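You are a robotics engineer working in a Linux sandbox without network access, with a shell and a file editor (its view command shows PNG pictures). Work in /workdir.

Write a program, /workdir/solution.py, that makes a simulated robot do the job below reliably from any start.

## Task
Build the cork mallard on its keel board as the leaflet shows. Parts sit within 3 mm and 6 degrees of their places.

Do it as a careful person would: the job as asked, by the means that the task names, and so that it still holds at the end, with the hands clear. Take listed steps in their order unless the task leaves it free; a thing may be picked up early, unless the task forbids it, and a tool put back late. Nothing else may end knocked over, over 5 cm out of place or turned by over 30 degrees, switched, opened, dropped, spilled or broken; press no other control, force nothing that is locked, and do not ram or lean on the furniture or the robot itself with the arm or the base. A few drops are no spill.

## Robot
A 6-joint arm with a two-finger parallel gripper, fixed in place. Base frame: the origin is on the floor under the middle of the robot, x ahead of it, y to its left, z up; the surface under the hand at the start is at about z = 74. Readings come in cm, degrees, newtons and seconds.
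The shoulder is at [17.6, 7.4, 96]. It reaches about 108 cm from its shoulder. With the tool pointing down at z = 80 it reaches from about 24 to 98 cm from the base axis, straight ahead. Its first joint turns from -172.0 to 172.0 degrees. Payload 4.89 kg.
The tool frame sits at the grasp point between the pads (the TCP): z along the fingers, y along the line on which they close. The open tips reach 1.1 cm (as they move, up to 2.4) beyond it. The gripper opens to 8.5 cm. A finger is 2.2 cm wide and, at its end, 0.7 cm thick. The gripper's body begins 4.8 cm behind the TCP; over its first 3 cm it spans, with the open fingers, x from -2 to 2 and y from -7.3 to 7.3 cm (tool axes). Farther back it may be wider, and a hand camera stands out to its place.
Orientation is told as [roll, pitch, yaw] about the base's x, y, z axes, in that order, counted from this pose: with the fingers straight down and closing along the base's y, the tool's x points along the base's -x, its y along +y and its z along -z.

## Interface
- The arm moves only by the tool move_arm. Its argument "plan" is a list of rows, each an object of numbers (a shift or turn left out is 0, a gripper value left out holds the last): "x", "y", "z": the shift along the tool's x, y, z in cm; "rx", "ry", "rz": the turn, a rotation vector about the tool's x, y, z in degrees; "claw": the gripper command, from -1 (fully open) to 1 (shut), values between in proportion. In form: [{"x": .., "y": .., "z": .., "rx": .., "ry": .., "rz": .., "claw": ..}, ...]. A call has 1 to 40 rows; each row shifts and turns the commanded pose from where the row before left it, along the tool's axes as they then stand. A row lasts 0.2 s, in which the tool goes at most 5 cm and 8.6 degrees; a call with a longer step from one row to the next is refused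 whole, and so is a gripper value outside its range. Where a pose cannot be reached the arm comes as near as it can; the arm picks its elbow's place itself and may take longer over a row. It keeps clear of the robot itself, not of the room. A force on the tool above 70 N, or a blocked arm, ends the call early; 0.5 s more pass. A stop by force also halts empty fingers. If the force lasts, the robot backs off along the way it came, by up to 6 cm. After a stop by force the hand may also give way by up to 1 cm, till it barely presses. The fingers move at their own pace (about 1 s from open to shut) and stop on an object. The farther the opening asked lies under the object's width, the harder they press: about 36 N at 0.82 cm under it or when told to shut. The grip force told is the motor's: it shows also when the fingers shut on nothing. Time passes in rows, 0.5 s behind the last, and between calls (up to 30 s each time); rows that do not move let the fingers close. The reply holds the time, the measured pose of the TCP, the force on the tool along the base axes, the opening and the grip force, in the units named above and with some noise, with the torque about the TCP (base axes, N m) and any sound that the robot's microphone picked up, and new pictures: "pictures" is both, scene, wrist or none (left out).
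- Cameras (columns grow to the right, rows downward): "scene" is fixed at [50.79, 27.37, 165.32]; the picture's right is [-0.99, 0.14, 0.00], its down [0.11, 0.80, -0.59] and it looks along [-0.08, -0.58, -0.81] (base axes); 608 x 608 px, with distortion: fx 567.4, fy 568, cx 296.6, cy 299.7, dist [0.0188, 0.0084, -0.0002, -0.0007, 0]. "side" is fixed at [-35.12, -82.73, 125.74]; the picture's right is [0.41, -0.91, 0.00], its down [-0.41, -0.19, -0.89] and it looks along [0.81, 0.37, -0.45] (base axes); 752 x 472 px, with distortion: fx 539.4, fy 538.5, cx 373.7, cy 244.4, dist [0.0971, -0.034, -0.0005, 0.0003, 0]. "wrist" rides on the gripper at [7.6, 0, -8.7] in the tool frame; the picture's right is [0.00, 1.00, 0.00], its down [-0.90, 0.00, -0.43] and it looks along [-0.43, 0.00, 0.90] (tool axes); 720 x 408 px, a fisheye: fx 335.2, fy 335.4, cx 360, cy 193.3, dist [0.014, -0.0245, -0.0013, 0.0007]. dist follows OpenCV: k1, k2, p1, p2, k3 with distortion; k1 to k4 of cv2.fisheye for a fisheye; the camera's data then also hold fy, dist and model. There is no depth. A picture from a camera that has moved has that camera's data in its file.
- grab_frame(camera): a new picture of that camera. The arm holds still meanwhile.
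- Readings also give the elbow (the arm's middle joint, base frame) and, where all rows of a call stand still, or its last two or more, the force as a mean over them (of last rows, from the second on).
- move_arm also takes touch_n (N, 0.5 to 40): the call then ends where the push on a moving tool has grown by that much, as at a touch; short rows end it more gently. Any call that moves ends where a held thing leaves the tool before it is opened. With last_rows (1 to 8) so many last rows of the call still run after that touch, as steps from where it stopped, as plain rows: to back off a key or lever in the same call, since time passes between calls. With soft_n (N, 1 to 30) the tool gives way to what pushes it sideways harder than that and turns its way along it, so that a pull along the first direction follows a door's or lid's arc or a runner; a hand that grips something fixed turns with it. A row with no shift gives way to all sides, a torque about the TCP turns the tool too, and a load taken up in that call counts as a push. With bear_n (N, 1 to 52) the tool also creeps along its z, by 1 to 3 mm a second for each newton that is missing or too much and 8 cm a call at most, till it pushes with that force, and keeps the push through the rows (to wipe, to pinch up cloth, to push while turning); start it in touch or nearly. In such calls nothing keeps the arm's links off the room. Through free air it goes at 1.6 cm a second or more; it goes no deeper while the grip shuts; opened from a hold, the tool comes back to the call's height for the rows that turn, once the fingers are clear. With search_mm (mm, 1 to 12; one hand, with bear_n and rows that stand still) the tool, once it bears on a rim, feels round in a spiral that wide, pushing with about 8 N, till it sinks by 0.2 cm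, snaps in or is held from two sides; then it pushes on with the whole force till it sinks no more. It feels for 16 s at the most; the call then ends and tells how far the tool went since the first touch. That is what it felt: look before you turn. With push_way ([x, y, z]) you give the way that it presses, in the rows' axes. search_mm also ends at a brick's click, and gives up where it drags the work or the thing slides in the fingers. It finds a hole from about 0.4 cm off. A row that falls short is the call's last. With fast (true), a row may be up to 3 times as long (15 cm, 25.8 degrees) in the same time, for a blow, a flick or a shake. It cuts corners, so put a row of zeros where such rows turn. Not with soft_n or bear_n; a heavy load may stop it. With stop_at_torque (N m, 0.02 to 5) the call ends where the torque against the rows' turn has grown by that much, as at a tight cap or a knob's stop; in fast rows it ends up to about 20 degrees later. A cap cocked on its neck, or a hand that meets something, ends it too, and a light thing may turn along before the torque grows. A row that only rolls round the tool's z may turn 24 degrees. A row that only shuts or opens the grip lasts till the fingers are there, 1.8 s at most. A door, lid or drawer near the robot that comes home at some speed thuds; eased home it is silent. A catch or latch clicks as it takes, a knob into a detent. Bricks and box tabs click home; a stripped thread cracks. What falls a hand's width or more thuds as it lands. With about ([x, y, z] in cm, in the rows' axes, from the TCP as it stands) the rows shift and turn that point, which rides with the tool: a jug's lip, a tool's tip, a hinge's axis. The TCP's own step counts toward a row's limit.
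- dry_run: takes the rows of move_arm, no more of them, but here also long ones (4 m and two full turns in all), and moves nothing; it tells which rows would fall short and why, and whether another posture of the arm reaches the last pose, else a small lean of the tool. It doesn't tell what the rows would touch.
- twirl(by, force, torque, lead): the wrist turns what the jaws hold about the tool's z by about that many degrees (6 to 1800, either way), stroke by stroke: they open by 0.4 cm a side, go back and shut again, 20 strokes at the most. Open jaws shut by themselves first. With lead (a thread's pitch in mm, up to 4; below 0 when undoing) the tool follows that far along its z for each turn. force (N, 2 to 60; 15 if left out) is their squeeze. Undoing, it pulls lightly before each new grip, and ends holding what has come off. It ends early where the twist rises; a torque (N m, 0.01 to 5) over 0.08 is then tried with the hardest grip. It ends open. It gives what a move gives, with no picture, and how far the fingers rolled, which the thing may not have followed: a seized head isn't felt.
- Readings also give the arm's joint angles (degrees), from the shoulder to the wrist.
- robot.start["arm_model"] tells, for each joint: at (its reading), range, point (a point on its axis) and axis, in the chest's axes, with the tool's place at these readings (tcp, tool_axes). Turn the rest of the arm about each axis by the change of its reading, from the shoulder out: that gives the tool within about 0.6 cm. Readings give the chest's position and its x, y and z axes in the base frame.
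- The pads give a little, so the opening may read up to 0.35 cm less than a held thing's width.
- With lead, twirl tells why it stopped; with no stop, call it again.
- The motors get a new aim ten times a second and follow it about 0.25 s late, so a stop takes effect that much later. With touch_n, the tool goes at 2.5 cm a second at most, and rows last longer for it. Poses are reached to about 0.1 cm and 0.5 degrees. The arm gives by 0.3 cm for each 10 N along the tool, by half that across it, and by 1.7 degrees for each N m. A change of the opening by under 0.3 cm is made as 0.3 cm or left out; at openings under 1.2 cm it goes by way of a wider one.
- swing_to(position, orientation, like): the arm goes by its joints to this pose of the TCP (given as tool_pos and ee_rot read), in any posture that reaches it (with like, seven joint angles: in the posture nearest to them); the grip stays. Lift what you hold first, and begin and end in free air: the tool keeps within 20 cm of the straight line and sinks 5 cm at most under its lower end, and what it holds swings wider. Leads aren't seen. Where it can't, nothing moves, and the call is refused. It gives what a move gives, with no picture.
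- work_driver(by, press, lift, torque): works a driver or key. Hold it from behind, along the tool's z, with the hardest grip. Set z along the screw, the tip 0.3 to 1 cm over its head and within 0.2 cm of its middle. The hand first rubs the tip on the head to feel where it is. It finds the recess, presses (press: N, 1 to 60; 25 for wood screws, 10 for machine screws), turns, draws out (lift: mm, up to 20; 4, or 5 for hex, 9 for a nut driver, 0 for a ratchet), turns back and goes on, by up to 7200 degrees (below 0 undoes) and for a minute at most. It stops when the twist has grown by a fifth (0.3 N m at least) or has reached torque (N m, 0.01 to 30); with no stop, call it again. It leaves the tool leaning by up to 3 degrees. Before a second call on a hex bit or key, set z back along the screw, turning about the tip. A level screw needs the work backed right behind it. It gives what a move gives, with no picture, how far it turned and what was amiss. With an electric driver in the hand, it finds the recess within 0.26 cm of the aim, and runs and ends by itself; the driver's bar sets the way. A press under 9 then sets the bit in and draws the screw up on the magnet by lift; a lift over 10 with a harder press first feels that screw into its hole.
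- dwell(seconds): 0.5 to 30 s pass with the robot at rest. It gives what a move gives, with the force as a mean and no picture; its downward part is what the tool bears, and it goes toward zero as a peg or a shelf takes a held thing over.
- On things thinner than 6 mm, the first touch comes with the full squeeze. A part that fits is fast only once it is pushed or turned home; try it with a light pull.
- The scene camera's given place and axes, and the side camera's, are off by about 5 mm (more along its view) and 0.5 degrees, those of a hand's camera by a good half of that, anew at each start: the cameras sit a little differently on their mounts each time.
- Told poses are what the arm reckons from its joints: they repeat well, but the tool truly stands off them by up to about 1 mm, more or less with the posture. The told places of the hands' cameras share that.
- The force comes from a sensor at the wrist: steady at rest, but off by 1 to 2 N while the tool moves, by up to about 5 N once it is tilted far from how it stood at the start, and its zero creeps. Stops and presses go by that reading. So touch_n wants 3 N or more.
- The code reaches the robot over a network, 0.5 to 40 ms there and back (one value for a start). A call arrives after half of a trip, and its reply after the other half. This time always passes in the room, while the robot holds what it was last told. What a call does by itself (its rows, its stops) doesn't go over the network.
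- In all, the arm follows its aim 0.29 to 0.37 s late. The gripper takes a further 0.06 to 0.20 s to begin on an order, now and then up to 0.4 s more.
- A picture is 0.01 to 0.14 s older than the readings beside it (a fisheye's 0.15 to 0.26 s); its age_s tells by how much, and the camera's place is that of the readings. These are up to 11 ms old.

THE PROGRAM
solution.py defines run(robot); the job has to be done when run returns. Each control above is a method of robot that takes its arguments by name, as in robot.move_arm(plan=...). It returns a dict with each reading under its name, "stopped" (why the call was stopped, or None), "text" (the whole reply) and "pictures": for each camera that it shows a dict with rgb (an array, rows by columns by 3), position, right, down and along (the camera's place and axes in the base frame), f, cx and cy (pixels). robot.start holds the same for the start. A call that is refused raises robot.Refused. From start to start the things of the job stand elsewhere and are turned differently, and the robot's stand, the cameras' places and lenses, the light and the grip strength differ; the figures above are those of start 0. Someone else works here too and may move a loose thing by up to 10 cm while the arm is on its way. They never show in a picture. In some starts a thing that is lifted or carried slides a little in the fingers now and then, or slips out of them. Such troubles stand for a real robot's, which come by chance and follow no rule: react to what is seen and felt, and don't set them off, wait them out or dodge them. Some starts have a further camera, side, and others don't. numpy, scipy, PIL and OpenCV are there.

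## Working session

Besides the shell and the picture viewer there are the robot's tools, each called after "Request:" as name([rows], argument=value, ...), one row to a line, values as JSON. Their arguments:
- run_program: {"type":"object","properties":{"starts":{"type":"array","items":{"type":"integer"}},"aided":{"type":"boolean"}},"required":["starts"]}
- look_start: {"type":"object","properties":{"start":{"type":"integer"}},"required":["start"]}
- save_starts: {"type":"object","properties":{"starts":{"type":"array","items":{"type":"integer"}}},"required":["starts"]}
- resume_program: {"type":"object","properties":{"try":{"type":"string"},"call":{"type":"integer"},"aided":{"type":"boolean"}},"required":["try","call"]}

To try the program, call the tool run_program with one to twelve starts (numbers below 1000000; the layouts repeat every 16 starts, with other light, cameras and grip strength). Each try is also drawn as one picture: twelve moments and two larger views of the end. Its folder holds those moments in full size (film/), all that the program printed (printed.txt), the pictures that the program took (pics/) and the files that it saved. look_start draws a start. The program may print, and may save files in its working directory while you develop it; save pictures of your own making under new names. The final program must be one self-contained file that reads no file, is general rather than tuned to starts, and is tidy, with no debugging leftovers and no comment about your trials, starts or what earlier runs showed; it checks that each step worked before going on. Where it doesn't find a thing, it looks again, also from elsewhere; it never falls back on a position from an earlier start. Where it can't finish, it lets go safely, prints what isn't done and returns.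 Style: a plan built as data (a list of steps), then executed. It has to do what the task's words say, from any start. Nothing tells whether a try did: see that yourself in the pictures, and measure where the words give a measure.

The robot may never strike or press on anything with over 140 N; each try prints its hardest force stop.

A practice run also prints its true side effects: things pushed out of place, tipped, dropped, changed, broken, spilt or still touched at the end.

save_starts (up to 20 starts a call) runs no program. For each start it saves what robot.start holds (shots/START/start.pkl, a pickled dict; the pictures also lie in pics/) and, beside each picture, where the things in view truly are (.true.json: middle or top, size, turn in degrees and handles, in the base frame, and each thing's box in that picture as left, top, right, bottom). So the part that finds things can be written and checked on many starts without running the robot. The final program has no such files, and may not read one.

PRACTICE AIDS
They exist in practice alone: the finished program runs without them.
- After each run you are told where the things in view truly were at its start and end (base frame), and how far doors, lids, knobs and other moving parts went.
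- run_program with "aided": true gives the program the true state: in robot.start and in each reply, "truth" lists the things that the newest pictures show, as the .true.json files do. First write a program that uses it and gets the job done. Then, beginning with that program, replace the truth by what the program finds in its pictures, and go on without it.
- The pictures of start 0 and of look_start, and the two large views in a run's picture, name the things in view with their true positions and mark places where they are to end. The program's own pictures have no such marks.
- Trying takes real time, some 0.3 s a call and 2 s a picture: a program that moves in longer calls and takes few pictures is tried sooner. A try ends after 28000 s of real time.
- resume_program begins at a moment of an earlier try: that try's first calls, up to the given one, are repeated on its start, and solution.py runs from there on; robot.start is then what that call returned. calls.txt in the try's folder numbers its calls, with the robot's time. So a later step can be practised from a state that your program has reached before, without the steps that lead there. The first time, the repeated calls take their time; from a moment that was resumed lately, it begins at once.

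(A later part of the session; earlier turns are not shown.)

```bash
cd /workdir && sed -n 355,480p src/a_vision.py; cat src/d_find.py src/e_arm.py
```

```text
        """Where points, given in the camera's frame, show."""
        k = self.dist
        if self.fisheye:
            radius = np.maximum(np.hypot(points[..., :1], points[..., 1:2]), 1e-9)
            angle = np.minimum(np.arctan2(radius, points[..., 2:]), 1.4)
            bent = angle * np.polyval([k[3], k[2], k[1], k[0], 1], angle ** 2)
            return points[..., :2] * (bent / radius) * self.focal + self.centre
        depth = np.maximum(points[..., 2], 1e-3)
        x, y = (np.clip(points[..., axis] / depth, -1.2, 1.2) for axis in (0, 1))
        square = x * x + y * y
        gain = np.polyval([k[4], k[1], k[0], 1], square)
        return np.stack([x * gain + 2 * k[2] * x * y + k[3] * (square + 2 * x * x),
                         y * gain + 2 * k[3] * x * y + k[2] * (square + 2 * y * y)], -1) * self.focal + self.centre

    def index(self, points):
        """The rows and columns at which points, given in the camera's frame, show."""
        pixels = self.pixels(points) + 0.5
        return tuple(np.clip(pixels[..., 1 - axis].astype(int), 0, self.rgb.shape[axis] - 1) for axis in (0, 1))

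    def region(self, points):
        """The pixels within the outline of these points, given in the camera's frame."""
        picture = np.zeros(self.rgb.shape[:2], np.uint8)
        return cv2.fillConvexPoly(picture, cv2.convexHull(self.pixels(points).round().astype(np.int32)), 1) > 0

    def inside(self, pixels):
        height, width = self.rgb.shape[:2]
        within = ((pixels > 2) & (pixels < (width - 3, height - 3))).all(-1)
        if self.fisheye:
            within &= np.linalg.norm(pixels - self.centre, axis=-1) < width / 2 - 10
        return within

    @cached_property
    def labels(self):
        """For each pixel the nearest colour of the palette."""
        logs = np.log(self.rgb + 8) @ np.array([(1 / 3, 1, -0.5), (1 / 3, 0, 1), (1 / 3, -1, -0.5)], np.float32)
        samples, table = logs[::4, ::4].reshape(-1, 3), np.array(TABLE_COLOUR)
        for share in (1.0, 0.6, 0.4):
            near = (np.abs(samples - table) < share * np.array([0.9, 0.3, 0.15])).all(1)
            if near.mean() > 0.01:
                table = np.median(samples[near], 0)
        scale = np.array([0.35, 0.12, 0.1])
        numbers = np.array([number for number, shades in enumerate(PALETTE.values()) for _ in shades])
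        shades = np.concatenate(list(PALETTE.values())) / scale
        labels = numbers[((logs - table) / scale @ shades.T - np.sum(shades ** 2, 1) / 2).argmax(-1)]
        rows, columns = np.indices(labels.shape)
        return np.where(self.inside(np.stack([columns, rows], -1)), labels, UNSEEN).astype(np.uint8)

    def colours(self, pixels):
        grid = pixels.astype(np.float32)
        return cv2.remap(self.rgb, grid[..., 0], grid[..., 1], cv2.INTER_LINEAR, borderMode=cv2.BORDER_REPLICATE)

    def find_edges(self, pixels, outward, tones, reach):
        """Along each outward direction, the distance (pixels) to the likeliest edge, and its contrast."""
        steps = np.arange(-np.ceil(2 * reach) - 3, np.ceil(2 * reach) + 4) / 2
        sideways = outward[:, ::-1] * (1, -1)
        line = pixels[:, None] + steps[None, :, None] * outward[:, None]
        profile = sum(self.colours(line + shift * sideways[:, None]) for shift in (-1.0, 0.0, 1.0)) / 3
        fall = profile[:, :-4] + profile[:, 1:-3] - profile[:, 3:-1] - profile[:, 4:]
        contrast = np.where(tones.any(1)[:, None], np.sum(fall * tones[:, None], 2),
                            0.6 * np.linalg.norm(fall, axis=2)) / 2
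        before, middle, after = contrast[:, :-2], contrast[:, 1:-1], contrast[:, 2:]
        steps = steps[3:-3]
        merit = np.sqrt(np.maximum(middle, 0)) * np.exp(-0.7 * (steps / reach) ** 2)
        merit *= (middle >= before) & (middle > after)
        rows, best = np.arange(len(pixels)), merit.argmax(1)
        before, middle, after = before[rows, best], middle[rows, best], after[rows, best]
        fine = 0.25 * (before - after) / np.minimum(before - 2 * middle + after, -1e-6)
        return steps[best] + np.clip(fine, -0.25, 0.25), np.where(merit[rows, best] > 0, middle, 0)


class Match(NamedTuple):
    """Points of a shape's edges, the pixels where the picture has these edges, and how plain they are there."""
    view: View
    points: np.ndarray
    pixels: np.ndarray
    outward: np.ndarray
    offset: np.ndarray
    weight: np.ndarray


def match_edges(view, mount, shape, place, reach, screens):
    """Pair the edges of the shape at 'place' with those in the picture; None if too little shows."""
    camera = view.camera(mount)
    to_camera = inverse(camera) @ place
    eye = inverse(to_camera)[:3, 3]
    edges = shape.edges(eye, 3 * norm(eye - shape.middle) / view.focal[0])
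    pixels = view.pixels(apply(to_camera, edges[:, :3]))
    seen = view.inside(pixels)
    for body, where in [(solid, view.tool) for solid in view.hand] + [(thing.kind.shape, thing.place) for thing in screens]:
        back = inverse(where) @ place
        seen[seen] = ~body.covers(apply(back, eye), apply(back, edges[seen, :3]))
    if seen.sum() < 8:
        return None
    edges, pixels = edges[seen], pixels[seen]
    along, across = (view.pixels(apply(to_camera, edges[:, :3] + 0.01 * edges[:, k:k + 3])) - pixels for k in (3, 6))
    outward = unit(along[:, ::-1] * (1, -1))
    outward *= np.sign(np.sum(outward * across, 1))[:, None]
    offset, contrast = view.find_edges(pixels, outward, edges[:, 9:], reach)
    return Match(view, edges[:, :3], pixels + offset[:, None] * outward, outward, offset,
                 np.clip((contrast - 2) / 10, 0, 1))


def settle(misses, weight, values, spread, scale):
    """Robust Gauss-Newton steps; 'spread' is how far each value is expected to lie from zero."""
    free = np.nonzero(spread > 0)[0]
    values = np.array(values, float)
    miss = misses(values)
    slopes = np.column_stack([(misses(values + 0.01 * np.eye(len(values))[k]) - miss) / 0.01 for k in free])
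    prior = 1 / spread[free] ** 2
    for _ in range(3):
        trust = weight / (1 + (miss / scale) ** 2) ** 2 / max(1.0, scale) ** 2
        stiffness = slopes.T @ (trust[:, None] * slopes) + np.diag(prior)
        step = -np.linalg.solve(stiffness, slopes.T @ (trust * miss) + prior * values[free])
        values[free] += step
        miss = miss + slopes @ step
    return values


class Fit(NamedTuple):
    place: np.ndarray
    score: float
    mount: np.ndarray


def fit_shape(shape, place, views, mount, spread, pivot=None, screens=(), reaches=(8, 5, 3, 2, 2), mount_spread=0.0):
    """Move the shape from 'place' till its edges lie on those in the views.


# ---------------------------------------------------------------- finding things

CELL = 0.75
MAP = np.stack(np.meshgrid(*[np.arange(-125, 125, CELL)] * 2, indexing="ij"), -1)


def distances_from(cells):
    return cv2.distanceTransform((~cells).astype(np.uint8), cv2.DIST_L2, 5) * CELL


def map_index(points):
    return tuple(np.moveaxis(np.clip(np.round((points[..., :2] - MAP[0, 0]) / CELL).astype(int), 0, len(MAP) - 1), -1, 0))


def cells_of(points):
    cells = np.zeros(MAP.shape[:2], bool)
    cells[map_index(points)] = True
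    return cells


def cells_near(point, radius):
    return np.linalg.norm(MAP - point[:2], axis=-1) < radius


def higher_than(thing, others):
    return [other for other in others if other.heights.max() > thing.heights.max()]


class Sight:
    """The colours of a view, less what the hand and the screening things hide."""

    def __init__(self, view, mount, screens):
        self.view = view
        self.eye = view.camera(mount)[:3, 3]
        self.to_camera = inverse(view.camera(mount))
        self.ceiling = np.zeros(view.labels.shape, np.float32)
        bodies = [apply(thing.place, solid.skin) for thing in screens for solid in thing.kind.shape.solids]
        bodies += [apply(view.tool, solid.skin) for solid in view.hand]
        for body in sorted(bodies, key=lambda points: points[:, 2].max()):
            self.ceiling[view.region(apply(self.to_camera, body))] = body[:, 2].max()

    def labels_at(self, points):
        index = self.view.index(apply(self.to_camera, points))
        return np.where(points[..., 2] > self.ceiling[index], self.view.labels[index], UNSEEN)


class Finder:
    """Seeks things in a set of views: by their colours first, then by their edges."""

    def __init__(self, views, mount, screens=()):
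        self.views, self.mount, self.screens = views, mount, screens
        self.sights = [Sight(view, mount, screens) for view in views]
        self.chance = np.random.default_rng(0)

    def colour_map(self, colour, cells, z):
        """For the given cells of the map, in what share of the views that colour shows there at height z."""
        labels = np.array([sight.labels_at(at_height(MAP[cells], z)) for sight in self.sights])
        shares = np.zeros(cells.shape, np.float32)
        shares[cells] = likeness(colour)[labels].sum(0) / np.maximum((labels != UNSEEN).sum(0), 1)
        return shares

    def table_cells(self, z):
        """The cells of the map that lie on the table top."""
        blue = (self.colour_map("table", np.ones(MAP.shape[:2], bool), z) > 0.6).astype(np.uint8)
        count, patches, sizes, _ = cv2.connectedComponentsWithStats(cv2.morphologyEx(blue, cv2.MORPH_OPEN, np.ones((3, 3))))
        cells = np.zeros_like(blue)
        if count > 1:
            largest = patches == 1 + sizes[1:, cv2.CC_STAT_AREA].argmax()
            cv2.fillConvexPoly(cells, cv2.convexHull(cv2.findNonZero(largest.astype(np.uint8))), 1)
        return cells > 0

    def colour_fit(self, kind, places):
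        """For each place, how well the part shows in its colours there with other colours round it."""
        shape, count = kind.shape, len(kind.marks)
        marks, corners = apply_each(places, kind.marks), apply_each(places, shape.corners)
        right, seen, spilt, beside = np.zeros((4, len(places)))
        for sight in self.sights:
            labels = sight.labels_at(marks)
            right += kind.credits[np.arange(count), labels].sum(1)
            seen += (labels != UNSEEN).sum(1)
            line = unit(marks.mean(1) - sight.eye)
            sideways = unit(np.cross(line, EX))
            ways = circle(1, count=14) @ np.stack([sideways, np.cross(line, sideways)], 1)
            outmost = np.take_along_axis(corners, (ways @ np.swapaxes(corners, 1, 2)).argmax(2)[..., None], 1)
            labels = sight.labels_at(outmost + (0.35 + 0.04 * shape.radius) * ways)
            spilt += kind.credits[0, labels].sum(1)
            beside += (labels != UNSEEN).sum(1)
        return right / np.maximum(seen + 2, 0.75 * count) * (1 - 0.7 * (spilt + 0.5) / (beside + 1))

    def seeds(self, kind, cells, level):
        """Spots at that level where the part's main colour gathers."""
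        size = int(min((kind.shape.high - kind.shape.low)[:2]) / CELL) | 1
        shares = cv2.blur(self.colour_map(next(iter(kind.colours)), cells, level + kind.marks[:, 2].mean()
                                          - kind.shape.low[2]), (size, size))
        stride = 1 + size // 9
        shares, spots = (shares * cells)[::stride, ::stride].ravel(), MAP[::stride, ::stride].reshape(-1, 2)
        best = np.argsort(-shares)[:900]
        return at_height(spots[best[shares[best] > 0.25]], level)

    def climb(self, kind, places):
        """Nudge the places, keeping the best each time, till the colours fit."""
        scale = np.array([1, 1, 0, 0, 0, 0]) * (0.35 + 0.05 * kind.shape.radius) + (0, 0, 0, 0, 0, 7)
        for share in (1.0, 1.0, 0.8, 0.6, 0.4, 0.25):
            copies = np.repeat(places, 10, 0)
            places = np.concatenate([places, kind.nudged(copies, self.chance.normal(size=(len(copies), 6)) * scale * share)])
            places = places[np.argsort(-self.colour_fit(kind, places))[:8]]
        return places[0]

    def refine(self, kind, place, spread, **options):
        """The thing as its edges put it, moving from 'place' about its middle."""
        rough = Thing(kind, place)
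        fit = fit_shape(kind.shape, place, self.views, self.mount, spread, pose(rough.middle),
                        higher_than(rough, self.screens), **options)
        return Thing(kind, fit.place, fit.score * float(self.colour_fit(kind, fit.place[None])[0]) ** 0.5)

    def search(self, kind, level, cells, most=3):
        """The likeliest finds of a kind standing upright at that level within those cells of the map, best first."""
        seeds = self.seeds(kind, cells, level)
        if not len(seeds):
            return []
        places = pose(seeds) @ (spins(range(0, 360, 15)) @ kind.rests[0])[:, None]
        if len(seeds) > 250:
            best = np.argsort(-np.max([self.colour_fit(kind, row) for row in places[::3]], 0))[:250]
            seeds, places = seeds[best], places[:, best]
        scores = np.array([self.colour_fit(kind, row) for row in places])
        floor = max(0.2, 0.55 * scores.max())
        finds = []
        while len(finds) < most and scores.max() > floor:
            near = np.linalg.norm(seeds - seeds[scores.max(0).argmax()], axis=1) < 1.5 + 0.4 * kind.shape.radius
            start = self.climb(kind, places[:, near].reshape(-1, 4, 4)[np.argsort(-scores[:, near].ravel())[:16]])
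            trials = kind.nudged(start, np.outer(kind.doubts, (0, 0, 0, 0, 0, 1)))
            finds.append(best_first([self.refine(kind, trial, (1, 1, 0, 0, 0, 8)) for trial in trials])[0])
            scores[:, near] = 0
        return best_first(finds)


# ---------------------------------------------------------------- the arm

def tool_pose(reading):
    result = pose(reading["tool_pos"])
    result[:3, :3] = Rotation.from_euler("xyz", reading["ee_rot"], degrees=True).as_matrix() @ DOWN[:3, :3]
    return result


class Arm:
    """Knows the arm's build, keeps track of its commanded pose ('aim') and turns poses into rows."""

    def __init__(self, robot):
        self.robot = robot
        model = robot.start["arm_model"]
        chest = np.asarray(robot.start["chest position"], float)
        points, axes = np.asarray(model["point"]) + chest, np.asarray(model["axis"])
        self.base = points[0]
        self.upper_arm, self.forearm = (norm(np.cross(points[b] - points[a], axes[1])) for a, b in ((1, 3), (3, 4)))
        self.offset = (points[6] - points[0]) @ axes[1]
        self.link = abs((points[6] - points[5]) @ axes[5])
        self.hand = (model["tcp"] + chest - points[5]) @ axes[6]
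        self.roll_limit = model["range"][6][1] - 4
        self.claw = 1 - 2 * min(robot.start["gripper_width"] / FULL_OPENING, 1)
        self.read(robot.start)
        self.aim = self.tool

    def read(self, reading):
        self.reading = reading
        self.tool = tool_pose(reading)
        self.opening = reading["gripper_width"]
        self.force = np.asarray(reading.get("mean force", reading["contact_force"]), float)

    def posture(self, tool):
        """For a tool pose: the wrist (from the base), the first joint's angle, the elbow's axis and the wrist's link."""
        wrist = tool[:3, 3] - self.hand * tool[:3, 2] - self.base
        swing = np.arctan2(wrist[1], wrist[0]) - np.arcsin(min(self.offset / np.hypot(*wrist[:2]), 1))
        axis = np.array([-np.sin(swing), np.cos(swing), 0])
        return wrist, np.degrees(swing), axis, unit(np.cross(axis, tool[:3, 2]))

    def spare(self, tool):
        """How much reach is left."""
        wrist, _, axis, link = self.posture(tool)
        return self.upper_arm + self.forearm - norm(np.cross(wrist + self.link * link, axis))

    def roll(self, tool):
        """The last joint's angle."""
        link = self.posture(tool)[3]
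        return np.degrees(np.arctan2(-link @ tool[:3, 1], link @ tool[:3, 0]))

    def reaches(self, tool):
        return self.spare(tool) > 0.6 and abs(self.roll(tool)) < self.roll_limit

    def inward(self, tool, distance):
        return shifted(tool, distance * unit((self.base - tool[:3, 3]) * (1, 1, 0)))

    def within_reach(self, tool):
        """The pose, drawn toward the base as far as needed."""
        for _ in range(40):
            if self.spare(tool) > 0.6:
                break
            tool = self.inward(tool, 1)
        return tool

    def balls(self, tool):
        """The middles and radii of balls that hold the wrist and the forearm."""
        wrist, _, axis, link = self.posture(tool)
        bend = wrist + self.link * link
        end = bend - (bend @ axis) * axis
        cosine = min((end @ end + self.forearm ** 2 - self.upper_arm ** 2) / (2 * norm(end) * self.forearm), 1)
        to_elbow = np.cross(unit(end), axis) * np.sqrt(1 - cosine ** 2) - unit(end) * cosine
        middles = [wrist, bend, (bend + end) / 2] + [end + length * to_elbow for length in (0, 8, 16, 24, 32)]
        return self.base + middles, np.array([7.3] * 4 + [6.2] * 4)

    def heading(self, tool):
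        """The tool's heading, counted so that the last joint stays in its range between any two, and its lean."""
        lean = turn_between(-EZ, tool[:3, 2])
        rough = self.posture(tool)[1] - self.roll(tool)
        return rough + wrap(yaw_of(pose(turn=-lean) @ tool @ DOWN) - rough), lean

    def turning(self, tool):
        """How far the hand has to turn to get to that pose."""
        return abs(self.heading(tool)[0] - self.heading(self.aim)[0])

    def between(self, first, last, step):
        """Poses on the straight way from the first (left out) to the last, a row apart."""
        start, end = (np.hstack([tool[:3, 3], *self.heading(tool)]) for tool in (first, last))
        change = end - start
        count = int(np.ceil(max(norm(change[:3]) / step, (abs(change[3]) + norm(change[4:])) / 8.2, 1e-3)))
        rows = np.linspace(start, end, count + 1)[1:]
        return list(pose(rows[:, :3], rows[:, 4:]) @ spins(rows[:, 3]) @ DOWN)

    def follow(self, poses, **options):
        """Go through the poses, a row each; False if the arm was stopped on the way."""
        for first in range(0, len(poses), 40):
            path = [self.aim] + poses[first:first + 40]
            steps = [inverse(before) @ after for before, after in zip(path, path[1:])]
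            rows = [dict(zip(("x", "y", "z", "rx", "ry", "rz", "claw"),
                             np.round([*step[:3, 3], *turn_of(step), self.claw], 5).tolist())) for step in steps]
            self.read(self.robot.move_arm(plan=rows, **options))
            self.aim = path[-1]
            if self.reading["stopped"]:
                self.aim = self.tool
                if "row's line" in self.reading["stopped"]:
                    way = unit(path[-1][:3, 3] - path[0][:3, 3])
                    nearest = min(path, key=lambda tool: norm(tool[:3, 3] - self.tool[:3, 3]))
                    self.aim = shifted(nearest, way * ((self.tool[:3, 3] - nearest[:3, 3]) @ way))
                return False
        return True

    def move(self, *targets, step=4.5, **options):
        """Go straight to each target in turn, halting at each; False if the arm was stopped on the way."""
        poses = []
        for first, last in zip((self.aim,) + targets, targets):
            poses += self.between(first, last, step) + [last]
        return self.follow(poses, **options)

    def trim(self):
        """In free air, take the commanded pose to lie within the arm's usual error of the measured one."""
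        shift, turn = self.tool[:3, 3] - self.aim[:3, 3], turn_of(self.tool @ inverse(self.aim))
        aim = pose(turn=turn - np.clip(turn, -0.45, 0.45)) @ self.aim
        aim[:3, 3] = self.aim[:3, 3] + shift - np.clip(shift, -0.12, 0.12)
        self.aim = aim

    def rest(self, **options):
        self.follow([self.aim] * 2, **options)

    def set_opening(self, opening):
        claw = float(np.clip(1 - 2 * opening / FULL_OPENING, -1, 1))
        if claw != self.claw:
            self.claw = claw
            self.rest()

    def view(self):
        """A new picture of the hand camera."""
        self.rest(pictures="wrist")
        return View(self.reading["pictures"]["wrist"], self.tool, self.opening)
```

```bash
cd /workdir && cat src/g_plan.py src/h_choose.py src/i_work.py
```

```text
# ---------------------------------------------------------------- the plan

class Hole(NamedTuple):
    """A hole (or tenon) of a part, and the distance from the seat at which it meets its pin (or socket)."""
    at: tuple
    mouth: float


class Step(NamedTuple):
    """Fit a part: its seat on an earlier part, the way it goes there, and its holes in the order that they engage."""
    kind: Kind
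    onto: Kind
    seat: tuple
    way: np.ndarray
    holes: list


def onto_pins(kind, x, z, *pins):
    return Step(kind, KEEL, (x, 0, z), -EZ, [Hole((pin_x - x, 0, 0), top - z) for pin_x, top in pins])


POST, DOWEL, NOTCH = (POST_X, POST_TOP), (DOWEL_X, DOWEL_TOP), (DOWEL_X - 2.5, 5.23)
PLAN = [
    onto_pins(WEIGHT, PEG_XS[0], 0, (PEG_XS[0], PEG_TOP)),
    onto_pins(WEIGHT, PEG_XS[1], 0, (PEG_XS[1], PEG_TOP)),
    onto_pins(TAN_RING, 0, 0, POST, DOWEL),
    onto_pins(DARK_RING, 0, 1.75, POST, DOWEL),
    onto_pins(NOTCHED_RING, 0, 3.48, POST, DOWEL),
    onto_pins(TAIL, DOWEL_X, 4.18, DOWEL, NOTCH),
    onto_pins(BACK, 0, 5.17, POST, DOWEL),
    onto_pins(COLLAR, POST_X, 6.05, POST),
    onto_pins(HEAD, POST_X, 6.96, POST),
    Step(BILL, HEAD, (3.42, 0, 2.57), -EX, [Hole((-1.5, 0, 0.876), 1.5)]),
]


# ---------------------------------------------------------------- choosing grips and places to set things down

GRIP_PLAY = 1.6  # how much wider than a part the fingers open to take it
RELEASE_PLAY = 1.0
APPROACH = 4.0
LOOK_BACK = 6.0  # how far behind a grip the hand stands to look at the part
HOVER = 1.3  # how far before its first pin a part is held and measured
MOST_LEAN = 56.0


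class Grasp(NamedTuple):
    tool: np.ndarray
    load: Load
    cost: float


class Landing(NamedTuple):
    """How to let go of a part: the tool's pose, and how the part will then lie."""
    tool: np.ndarray
    place: np.ndarray
    cost: float


def grasps_of(part, grips, table, pitches, rolls=(0,), slides=(0,)):
    """The ways to take the part that keep the hand off the table; the more natural ones cost less."""
    turn, pitch, roll, slide, share = np.array(list(itertools.product(
        part.kind.turns, pitches, rolls, slides, (1, 0.6)))).T
    found = []
    for number, grip in enumerate(grips):
        reach = np.column_stack([slide, 0 * slide, share * grip.depth - tip_reach(grip.width)])
        tools = part.place @ spins(turn) @ grip.frame @ spins(pitch, EY) @ spins(roll, EX) @ pose(reach)
        lean = angle_between(tools[:, :3, 2], -EZ)
        costs = lean / 15 + np.minimum(np.abs(pitch), 20) / 30 + np.abs(roll) / 4 + 3 * np.abs(slide) + 3 * (1 - share)
        costs += 4 * np.abs(tools[:, 2, 1]) + 0.25 * min(number, 3)
        lowest = np.minimum(lowest_of_hand(tools, grip.width), lowest_of_hand(tools, grip.width + GRIP_PLAY))
        lift = np.maximum(table + 0.12 - lowest, 0)
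        tools, costs = pose(np.outer(lift, EZ)) @ tools, costs + 5 * lift
        usable = (lean < MOST_LEAN) & (lift < np.minimum(0.8, 0.1 + lean / 60))
        found += [Grasp(tool, Load(part, inverse(tool) @ part.place, grip.width, depth), cost)
                  for tool, depth, cost in zip(tools[usable], share[usable] * grip.depth, costs[usable])]
    return found


def landings_of(load):
    """The ways to set the load down over the origin, the best first: upright, or else more so than it lay."""
    kind, tool = load.part.kind, inverse(load.hold)
    found = []
    for rest in kind.rests:
        tilt, to_plumb = angle_between(rest[:3, 2], EZ), turn_between((rest @ tool)[:3, 2], -EZ)
        corners, centroid = apply(rest, kind.shape.corners), apply(rest, kind.shape.centroid)
        most = kind.rights_from if tilt < 1 else min(kind.rights_from, 20)
        for slant in np.unique(np.minimum(np.linspace(0, most, 5), norm(to_plumb))):
            lean = norm(to_plumb) - slant
            tipping = pose(turn=slant * unit(to_plumb))
            heel = corners[(corners @ tipping[2, :3]).argmin()]
            overhang = apply(tipping, centroid - heel)
            falls_back = slant == 0 or overhang @ np.cross(EZ, unit(to_plumb)) > 0.1 * overhang[2]
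            if lean > MOST_LEAN + 8 or not falls_back:
                continue
            held = shifted(tipping @ rest @ tool, heel * (1, 1, 0) - apply(tipping, heel))
            drop = max(0.15 - lowest_of_hand(held, load.width + RELEASE_PLAY), 0)
            cost = lean / 15 + max(lean - 50, 0) / 10 + slant / 12 + 3 * drop
            if tilt > 1:
                cost += 2 + tilt / 10 + 6 * (tilt > load.part.tilt - 25)
            if drop < 0.8:
                found.append(Landing(shifted(held, drop * EZ), rest, cost))
    return sorted(found, key=lambda landing: landing.cost)


def leeway(kind):
    """How far the hand draws back from a part that may fall over onto it."""
    return max(kind.shape.radius, LOOK_BACK)


def cheapest(options, added_cost):
    """The option that costs least with the added cost; None if that is endless."""
    best, least = None, np.inf
    for option in sorted(options, key=lambda option: option.cost):
        if option.cost >= least:
            break
        cost = option.cost + added_cost(option)
        if cost < least:
            best, least = option, cost
    return best


class Chooser:
    """Weighs the ways to handle the part of a step, with the things as they now lie."""

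    def __init__(self, arm, bench, step, movable, failed):
        """The hand may touch the 'movable' things; 'failed' lists its poses that came to nothing."""
        self.arm, self.bench, self.step, self.failed = arm, bench, step, failed
        self.room = Room(arm, bench, movable)

    def repeats(self, tool):
        return sum(norm(other[:3, 3] - tool[:3, 3]) < 1.2 and norm(turn_of(inverse(other) @ tool)) < 20
                   for other in self.failed)

    def least_gap(self, tools, opening):
        """The hand's room at these poses; below zero if one is out of reach."""
        if not all(self.arm.reaches(tool) for tool in tools):
            return -1.0
        return min(self.room.gap(tool, opening) for tool in tools)

    def taking_cost(self, grasp):
        tools = [backed_off(grasp.tool, distance) for distance in (0, 2, APPROACH, LOOK_BACK)]
        gap = self.least_gap(tools, grasp.load.width + GRIP_PLAY)
        if gap < 0.05:
            return np.inf
        return 4 * max(0.7 - gap, 0) + 2 * self.repeats(grasp.tool) + self.arm.turning(grasp.tool) / 1800

    def seats(self, load):
        """The seats at which the load, held as it is, can be fitted."""
        for seat in self.bench.seats(self.step):
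            tool = seat @ inverse(load.hold)
            hover = shifted(tool, -(self.step.holes[0].mouth + HOVER) * seat[:3, :3] @ self.step.way)
            if (angle_between(tool[:3, 2], -EZ) < 30
                    and self.least_gap([tool, hover, backed_off(tool, 2)], load.width + RELEASE_PLAY) > 0.05):
                yield seat

    def can_fit(self, load):
        return any(True for _ in self.seats(load))

    def best_seat(self, load):
        """The seat at which the fingers close across the duck and the camera sees the load best, or None."""
        def cost(seat):
            tool = seat @ inverse(load.hold)
            hidden = self.bench.hidden(apply(seat, load.part.kind.marks), apply(tool, HAND_CAMERA))
            return abs(tool[:3, 1] @ self.bench.built[0].place[:3, 0]) + 3 * hidden + self.arm.turning(tool) / 1800

        return min(self.seats(load), key=cost, default=None)

    def fitting_grasp(self, part):
        """A grasp by which the part can be taken from where it lies and fitted, or None."""
        def added_cost(grasp):
            cost = self.taking_cost(grasp)
            return cost if cost < np.inf and self.can_fit(grasp.load) else np.inf

        grasps = grasps_of(part, part.kind.grips, self.bench.top, (0, -8, 8, -16, 16), slides=(0, -0.5, 0.5))
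        return cheapest(grasps, added_cost)

    def fetching_grasp(self, part):
        """A grasp by which the part can be moved and set more upright, or None."""
        def added_cost(grasp):
            clear = gap_to_boxes(hand_boxes(grasp.load.width + RELEASE_PLAY), apply(grasp.load.hold, part.kind.shape.skin))
            return self.taking_cost(grasp) if clear else np.inf

        grips = [*part.kind.grips, *part.kind.spare_grips]
        grasps = grasps_of(part, grips, self.bench.top, range(-180, 180, 9), rolls=(0, -8, 8, -15, 15))
        return cheapest([grasp._replace(cost=grasp.cost + landings[0].cost)
                         for grasp in grasps if (landings := landings_of(grasp.load))], added_cost)

    def landing(self, load):
        """Where and how to set the load down: on a free patch of the table, and so that it can then be fitted."""
        kind = load.part.kind
        free = np.minimum(distances_from(cells_of(self.room.points)), distances_from(~self.bench.cells) - 2)
        spots = at_height(MAP[::4, ::4][free[::4, ::4] > 3], self.bench.top)
        distances = np.linalg.norm(spots - self.arm.aim[:3, 3], axis=1)
        options = []
        for landing in landings_of(load)[:4]:
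            for spin in spins(range(0, 360, 30)):
                outline = apply(spin @ landing.place, np.concatenate([kind.shape.corners, kind.marks]))
                gaps = free[map_index(spots[:, None] + outline)].min(1)
                turning = abs(wrap(yaw_of(spin @ landing.tool) - yaw_of(self.arm.aim)))
                costs = landing.cost + distances / 40 + np.maximum(6 - gaps, 0) / 3 + turning / 900
                options += [Landing(frame @ landing.tool, frame @ landing.place, cost)
                            for frame, cost in zip(pose(spots[gaps > 1.5]) @ spin, costs[gaps > 1.5])]

        def has_room(landing):
            tools = [landing.tool, shifted(landing.tool, APPROACH * EZ), backed_off(landing.tool, leeway(kind))]
            return (self.arm.spare(landing.tool) > 5 and not self.repeats(landing.tool)
                    and self.least_gap(tools, load.width + GRIP_PLAY) > 1)

        def serves(landing):
            part = Thing(kind, landing.place)
            return not self.bench.stands_flat(part) or self.fitting_grasp(part)

        roomy = list(itertools.islice(filter(has_room, sorted(options, key=lambda landing: landing.cost)), 60))
        return next(itertools.chain(filter(serves, roomy), roomy), None)


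# ---------------------------------------------------------------- moving about and looking

class Trouble(Exception):
    """A try at something went wrong."""


class Worker:
    """Moves the hand clear of things, looks about, and keeps the bench's list up to date."""

    SURVEY_HEIGHT = 32.0
    # Places to look from (ahead, to the left, heading), counted from the keel board as seen from the base.
    SURVEYS = [[(-10, 25, -12), (-10, 0, 0), (-10, -25, 12)], [(4, -30, 70), (2, 0, 150), (4, 30, -70), (-24, 0, 0)]]
    WIDE_REACHES = (24, 16, 10, 6, 4, 3, 2, 2)

    def __init__(self, robot, kinds):
        self.robot = robot
        self.arm = Arm(robot)
        self.bench = Bench(kinds)
        self.mount = np.zeros(6)
        self.load = None

    def room(self):
        return Room(self.arm, self.bench, [self.load.part] if self.load else [])

    def move(self, *targets, **options):
        """As Arm.move, and watching that the load stays in the fingers."""
        arrived = self.arm.move(*targets, **options)
        self.watch_load()
        return arrived

    def watch_load(self):
        stop = self.arm.reading["stopped"] or ""
        if self.load and (self.arm.opening < self.load.width / 2 or "left the tool" in stop):
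            self.load.part.place, self.load.part.quality = self.arm.tool @ self.load.hold, 0.0
            self.load = None
            raise Trouble("it slipped from the fingers")

    def travel(self, target):
        step = 3.0 if self.load else 4.5
        if not self.move(*self.room().route(self.arm.aim, target, self.arm.opening, self.load, step), step=step):
            raise Trouble("the arm was stopped on its way")
        self.arm.trim()

    def withdraw(self, distance=LOOK_BACK):
        """Draw the hand back along its fingers."""
        self.move(self.arm.within_reach(backed_off(self.arm.aim, distance)), step=2.0)

    def look_from(self, tool):
        self.travel(tool)
        self.arm.set_opening(FULL_OPENING)
        return self.arm.view()

    def look_round(self, point, distance, count=3):
        """Views of a point from up to 'count' sides."""
        arm, room, views = self.arm, self.room(), []
        sideways = unit(np.cross(point - arm.base, EZ))
        spots = [(pose(point, lean * sideways) @ hand_at(0, 0, distance + farther, heading), lean / 15 + farther / 4)
                 for farther in (0, 5, 10, 15) for lean in (0, 15, 30, 45) for heading in range(0, 360, 30)]
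        spots = [(tool, cost + 5 * self.bench.hidden([point], apply(tool, HAND_CAMERA)))
                 for tool, cost in spots if arm.reaches(tool)]
        for _ in range(count):
            for tool, _ in sorted(spots, key=lambda spot: spot[1] + arm.turning(spot[0]) / 360):
                if (all(norm(apply(tool, HAND_CAMERA) - view.told[:3, 3]) > 10 for view in views)
                        and room.gap(tool, FULL_OPENING) > 1.2 and room.height(tool, FULL_OPENING) > 3):
                    views.append(self.look_from(tool))
                    break
        if not views:
            raise Trouble("there is no room to look at it")
        return views

    def survey(self, centre, spots):
        """Views of the whole table from above everything on it."""
        outward = np.degrees(np.arctan2(centre[1], centre[0]))
        frame = flat(*centre[:2], self.bench.top + self.SURVEY_HEIGHT, outward)
        tools = [self.arm.within_reach(frame @ hand_at(x, y, 0, heading)) for x, y, heading in spots]
        if norm(tools[0][:3, 3] - self.arm.aim[:3, 3]) > norm(tools[-1][:3, 3] - self.arm.aim[:3, 3]):
            tools.reverse()
        return [self.look_from(tool) for tool in tools if self.arm.reaches(tool)]

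    def finder(self, views):
        return Finder(views, self.mount, self.bench.standing)

    def take_stock(self, views, but=None):
        """Note the parts that stand upright on the table in these views."""
        bench, finder = self.bench, self.finder(views)
        cells = distances_from(bench.cells) < 8
        bench.take_in(best_first([thing for kind in dict.fromkeys(bench.wanted) if kind is not but
                                  for thing in finder.search(kind, bench.top, cells)], 0.35))

    def get_bearings(self):
        """Find the table, the leaflet, the keel board and the parts."""
        bench = self.bench
        finder = Finder([View(self.robot.grab_frame(camera="scene")["pictures"]["scene"])], self.mount)
        cells = finder.table_cells(bench.top)
        self.place_leaflet(finder, cells)
        keel = self.seek_keel(finder, cells)
        centre = keel[:3, 3] if keel is not None else MAP[cells].mean(0) if cells.any() else self.arm.aim[:3, 3]
        self.move(shifted(self.arm.aim, EZ * max(bench.top + self.SURVEY_HEIGHT - self.arm.aim[2, 3], 0)))
        views = []
        for spots in self.SURVEYS:
            views += self.survey(centre, spots)
            finder = Finder(views, self.mount)
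            bench.cells = finder.table_cells(bench.top)
            self.place_leaflet(finder, bench.cells)
            keel = self.seek_keel(finder, bench.cells)
            if keel is not None:
                self.stand_keel(keel)
                views += self.measure_keel(keel)
                self.place_leaflet(Finder(views, self.mount), bench.cells)
                self.take_stock(views)
                return
        raise Trouble("the keel board wasn't found")

    def place_leaflet(self, finder, cells):
        """Find the leaflet, whose stand the arm has to keep clear of, or measure it anew."""
        if self.bench.leaflet:
            finds = [finder.refine(LEAFLET, self.bench.leaflet[0].place, (2, 2, 0, 0, 0, 3), reaches=self.WIDE_REACHES)]
        else:
            finds = finder.search(LEAFLET, self.bench.top + LEAFLET.shape.low[2], distances_from(cells) < 20, most=4)
        if finds and finds[0].quality > 0.4:
            self.bench.leaflet = [Thing(STAND, finds[0].place)]

    def seek_keel(self, finder, cells):
        finds = finder.search(KEEL, self.bench.top + KEEL_HEIGHT + KEEL.shape.low[2], cells)
        return finds[0].place if finds and finds[0].quality > 0.3 else None

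    def stand_keel(self, place):
        self.bench.built = [Thing(CRADLE, place), Thing(KEEL, place)]

    def measure_keel(self, keel):
        """Measure the keel board by sight and by touch, and with it how the hand camera is mounted."""
        arm = self.arm
        tools = [next((tool for tool in keel @ hand_at(x, 0, z, heading) @ spins((0, 20, -20)) if arm.reaches(tool)), None)
                 for x, z, heading in ((3, 12, 0), (0, 13, 90), (-3, 12, 180), (0, 13, 270))]
        views = [self.look_from(tool) for tool in sorted((tool for tool in tools if tool is not None), key=arm.roll)]
        fit = fit_shape(KEEL.shape, keel, views, self.mount, (1, 1, 1, 0, 0, 3), reaches=self.WIDE_REACHES, mount_spread=0.5)
        if fit.score < 0.6:
            raise Trouble("the keel board wasn't where it was seen")
        keel = fit.place
        self.stand_keel(keel)
        touch = min(keel @ hand_at(np.mean(PEG_XS), 0, tip_reach(0), 0) @ spins((180, 0)), key=lambda tool: not arm.reaches(tool))
        self.travel(backed_off(touch, 10))
        arm.set_opening(0)
        self.move(backed_off(touch, 2.5), step=2.0)
        touched = not self.move(backed_off(touch, -1.5), step=0.2, touch_n=4)
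        rise = arm.tool[2, 3] - tip_reach(arm.opening) - keel[2, 3]
        self.move(backed_off(touch, 3.5), backed_off(touch, 3.5) @ pose(-2 * EX))
        if not touched or abs(rise) > 1.2:
            raise Trouble("the keel board wasn't felt where it was seen")
        views.append(arm.view())
        fit = fit_shape(KEEL.shape, shifted(keel, rise * EZ), views, fit.mount, (1, 1, 0, 0, 0, 3),
                        reaches=self.WIDE_REACHES[1:], mount_spread=1.0)
        self.mount, self.bench.top = fit.mount, fit.place[2, 3] - KEEL_HEIGHT
        self.stand_keel(fit.place)
        return views

    def check_duck(self):
        """Measure the duck anew by its uppermost large part, and see that the small ones on it are still there."""
        bench = self.bench
        anchor = [thing for thing in bench.built if thing.kind.shape.radius > 10][-1]
        views = self.look_round((anchor.middle + bench.built[-1].middle) / 2, 13)
        finder = Finder(views, self.mount, bench.built[bench.built.index(anchor) + 1:])
        finds = [finder.refine(anchor.kind, anchor.place, (1, 1, 0, 0, 0, 3), reaches=self.WIDE_REACHES[1:])]
        if finds[0].quality < 0.35:
            finds = finder.search(anchor.kind, anchor.heights.min(), cells_near(anchor.middle, 15))
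        if not finds or finds[0].quality < 0.35:
            raise Trouble("the duck isn't as it was left")
        if mismatch(anchor.kind, anchor.place, finds[0].place) > 0.2:
            change = finds[0].place @ inverse(anchor.place)
            for thing in bench.built:
                thing.place = change @ thing.place
        while (last := bench.built[-1]) is not anchor:
            if Finder(views, self.mount).refine(last.kind, last.place, (0.15, 0.15, 0, 0, 0, 2)).quality > 0.2:
                break
            bench.lose_last()
```

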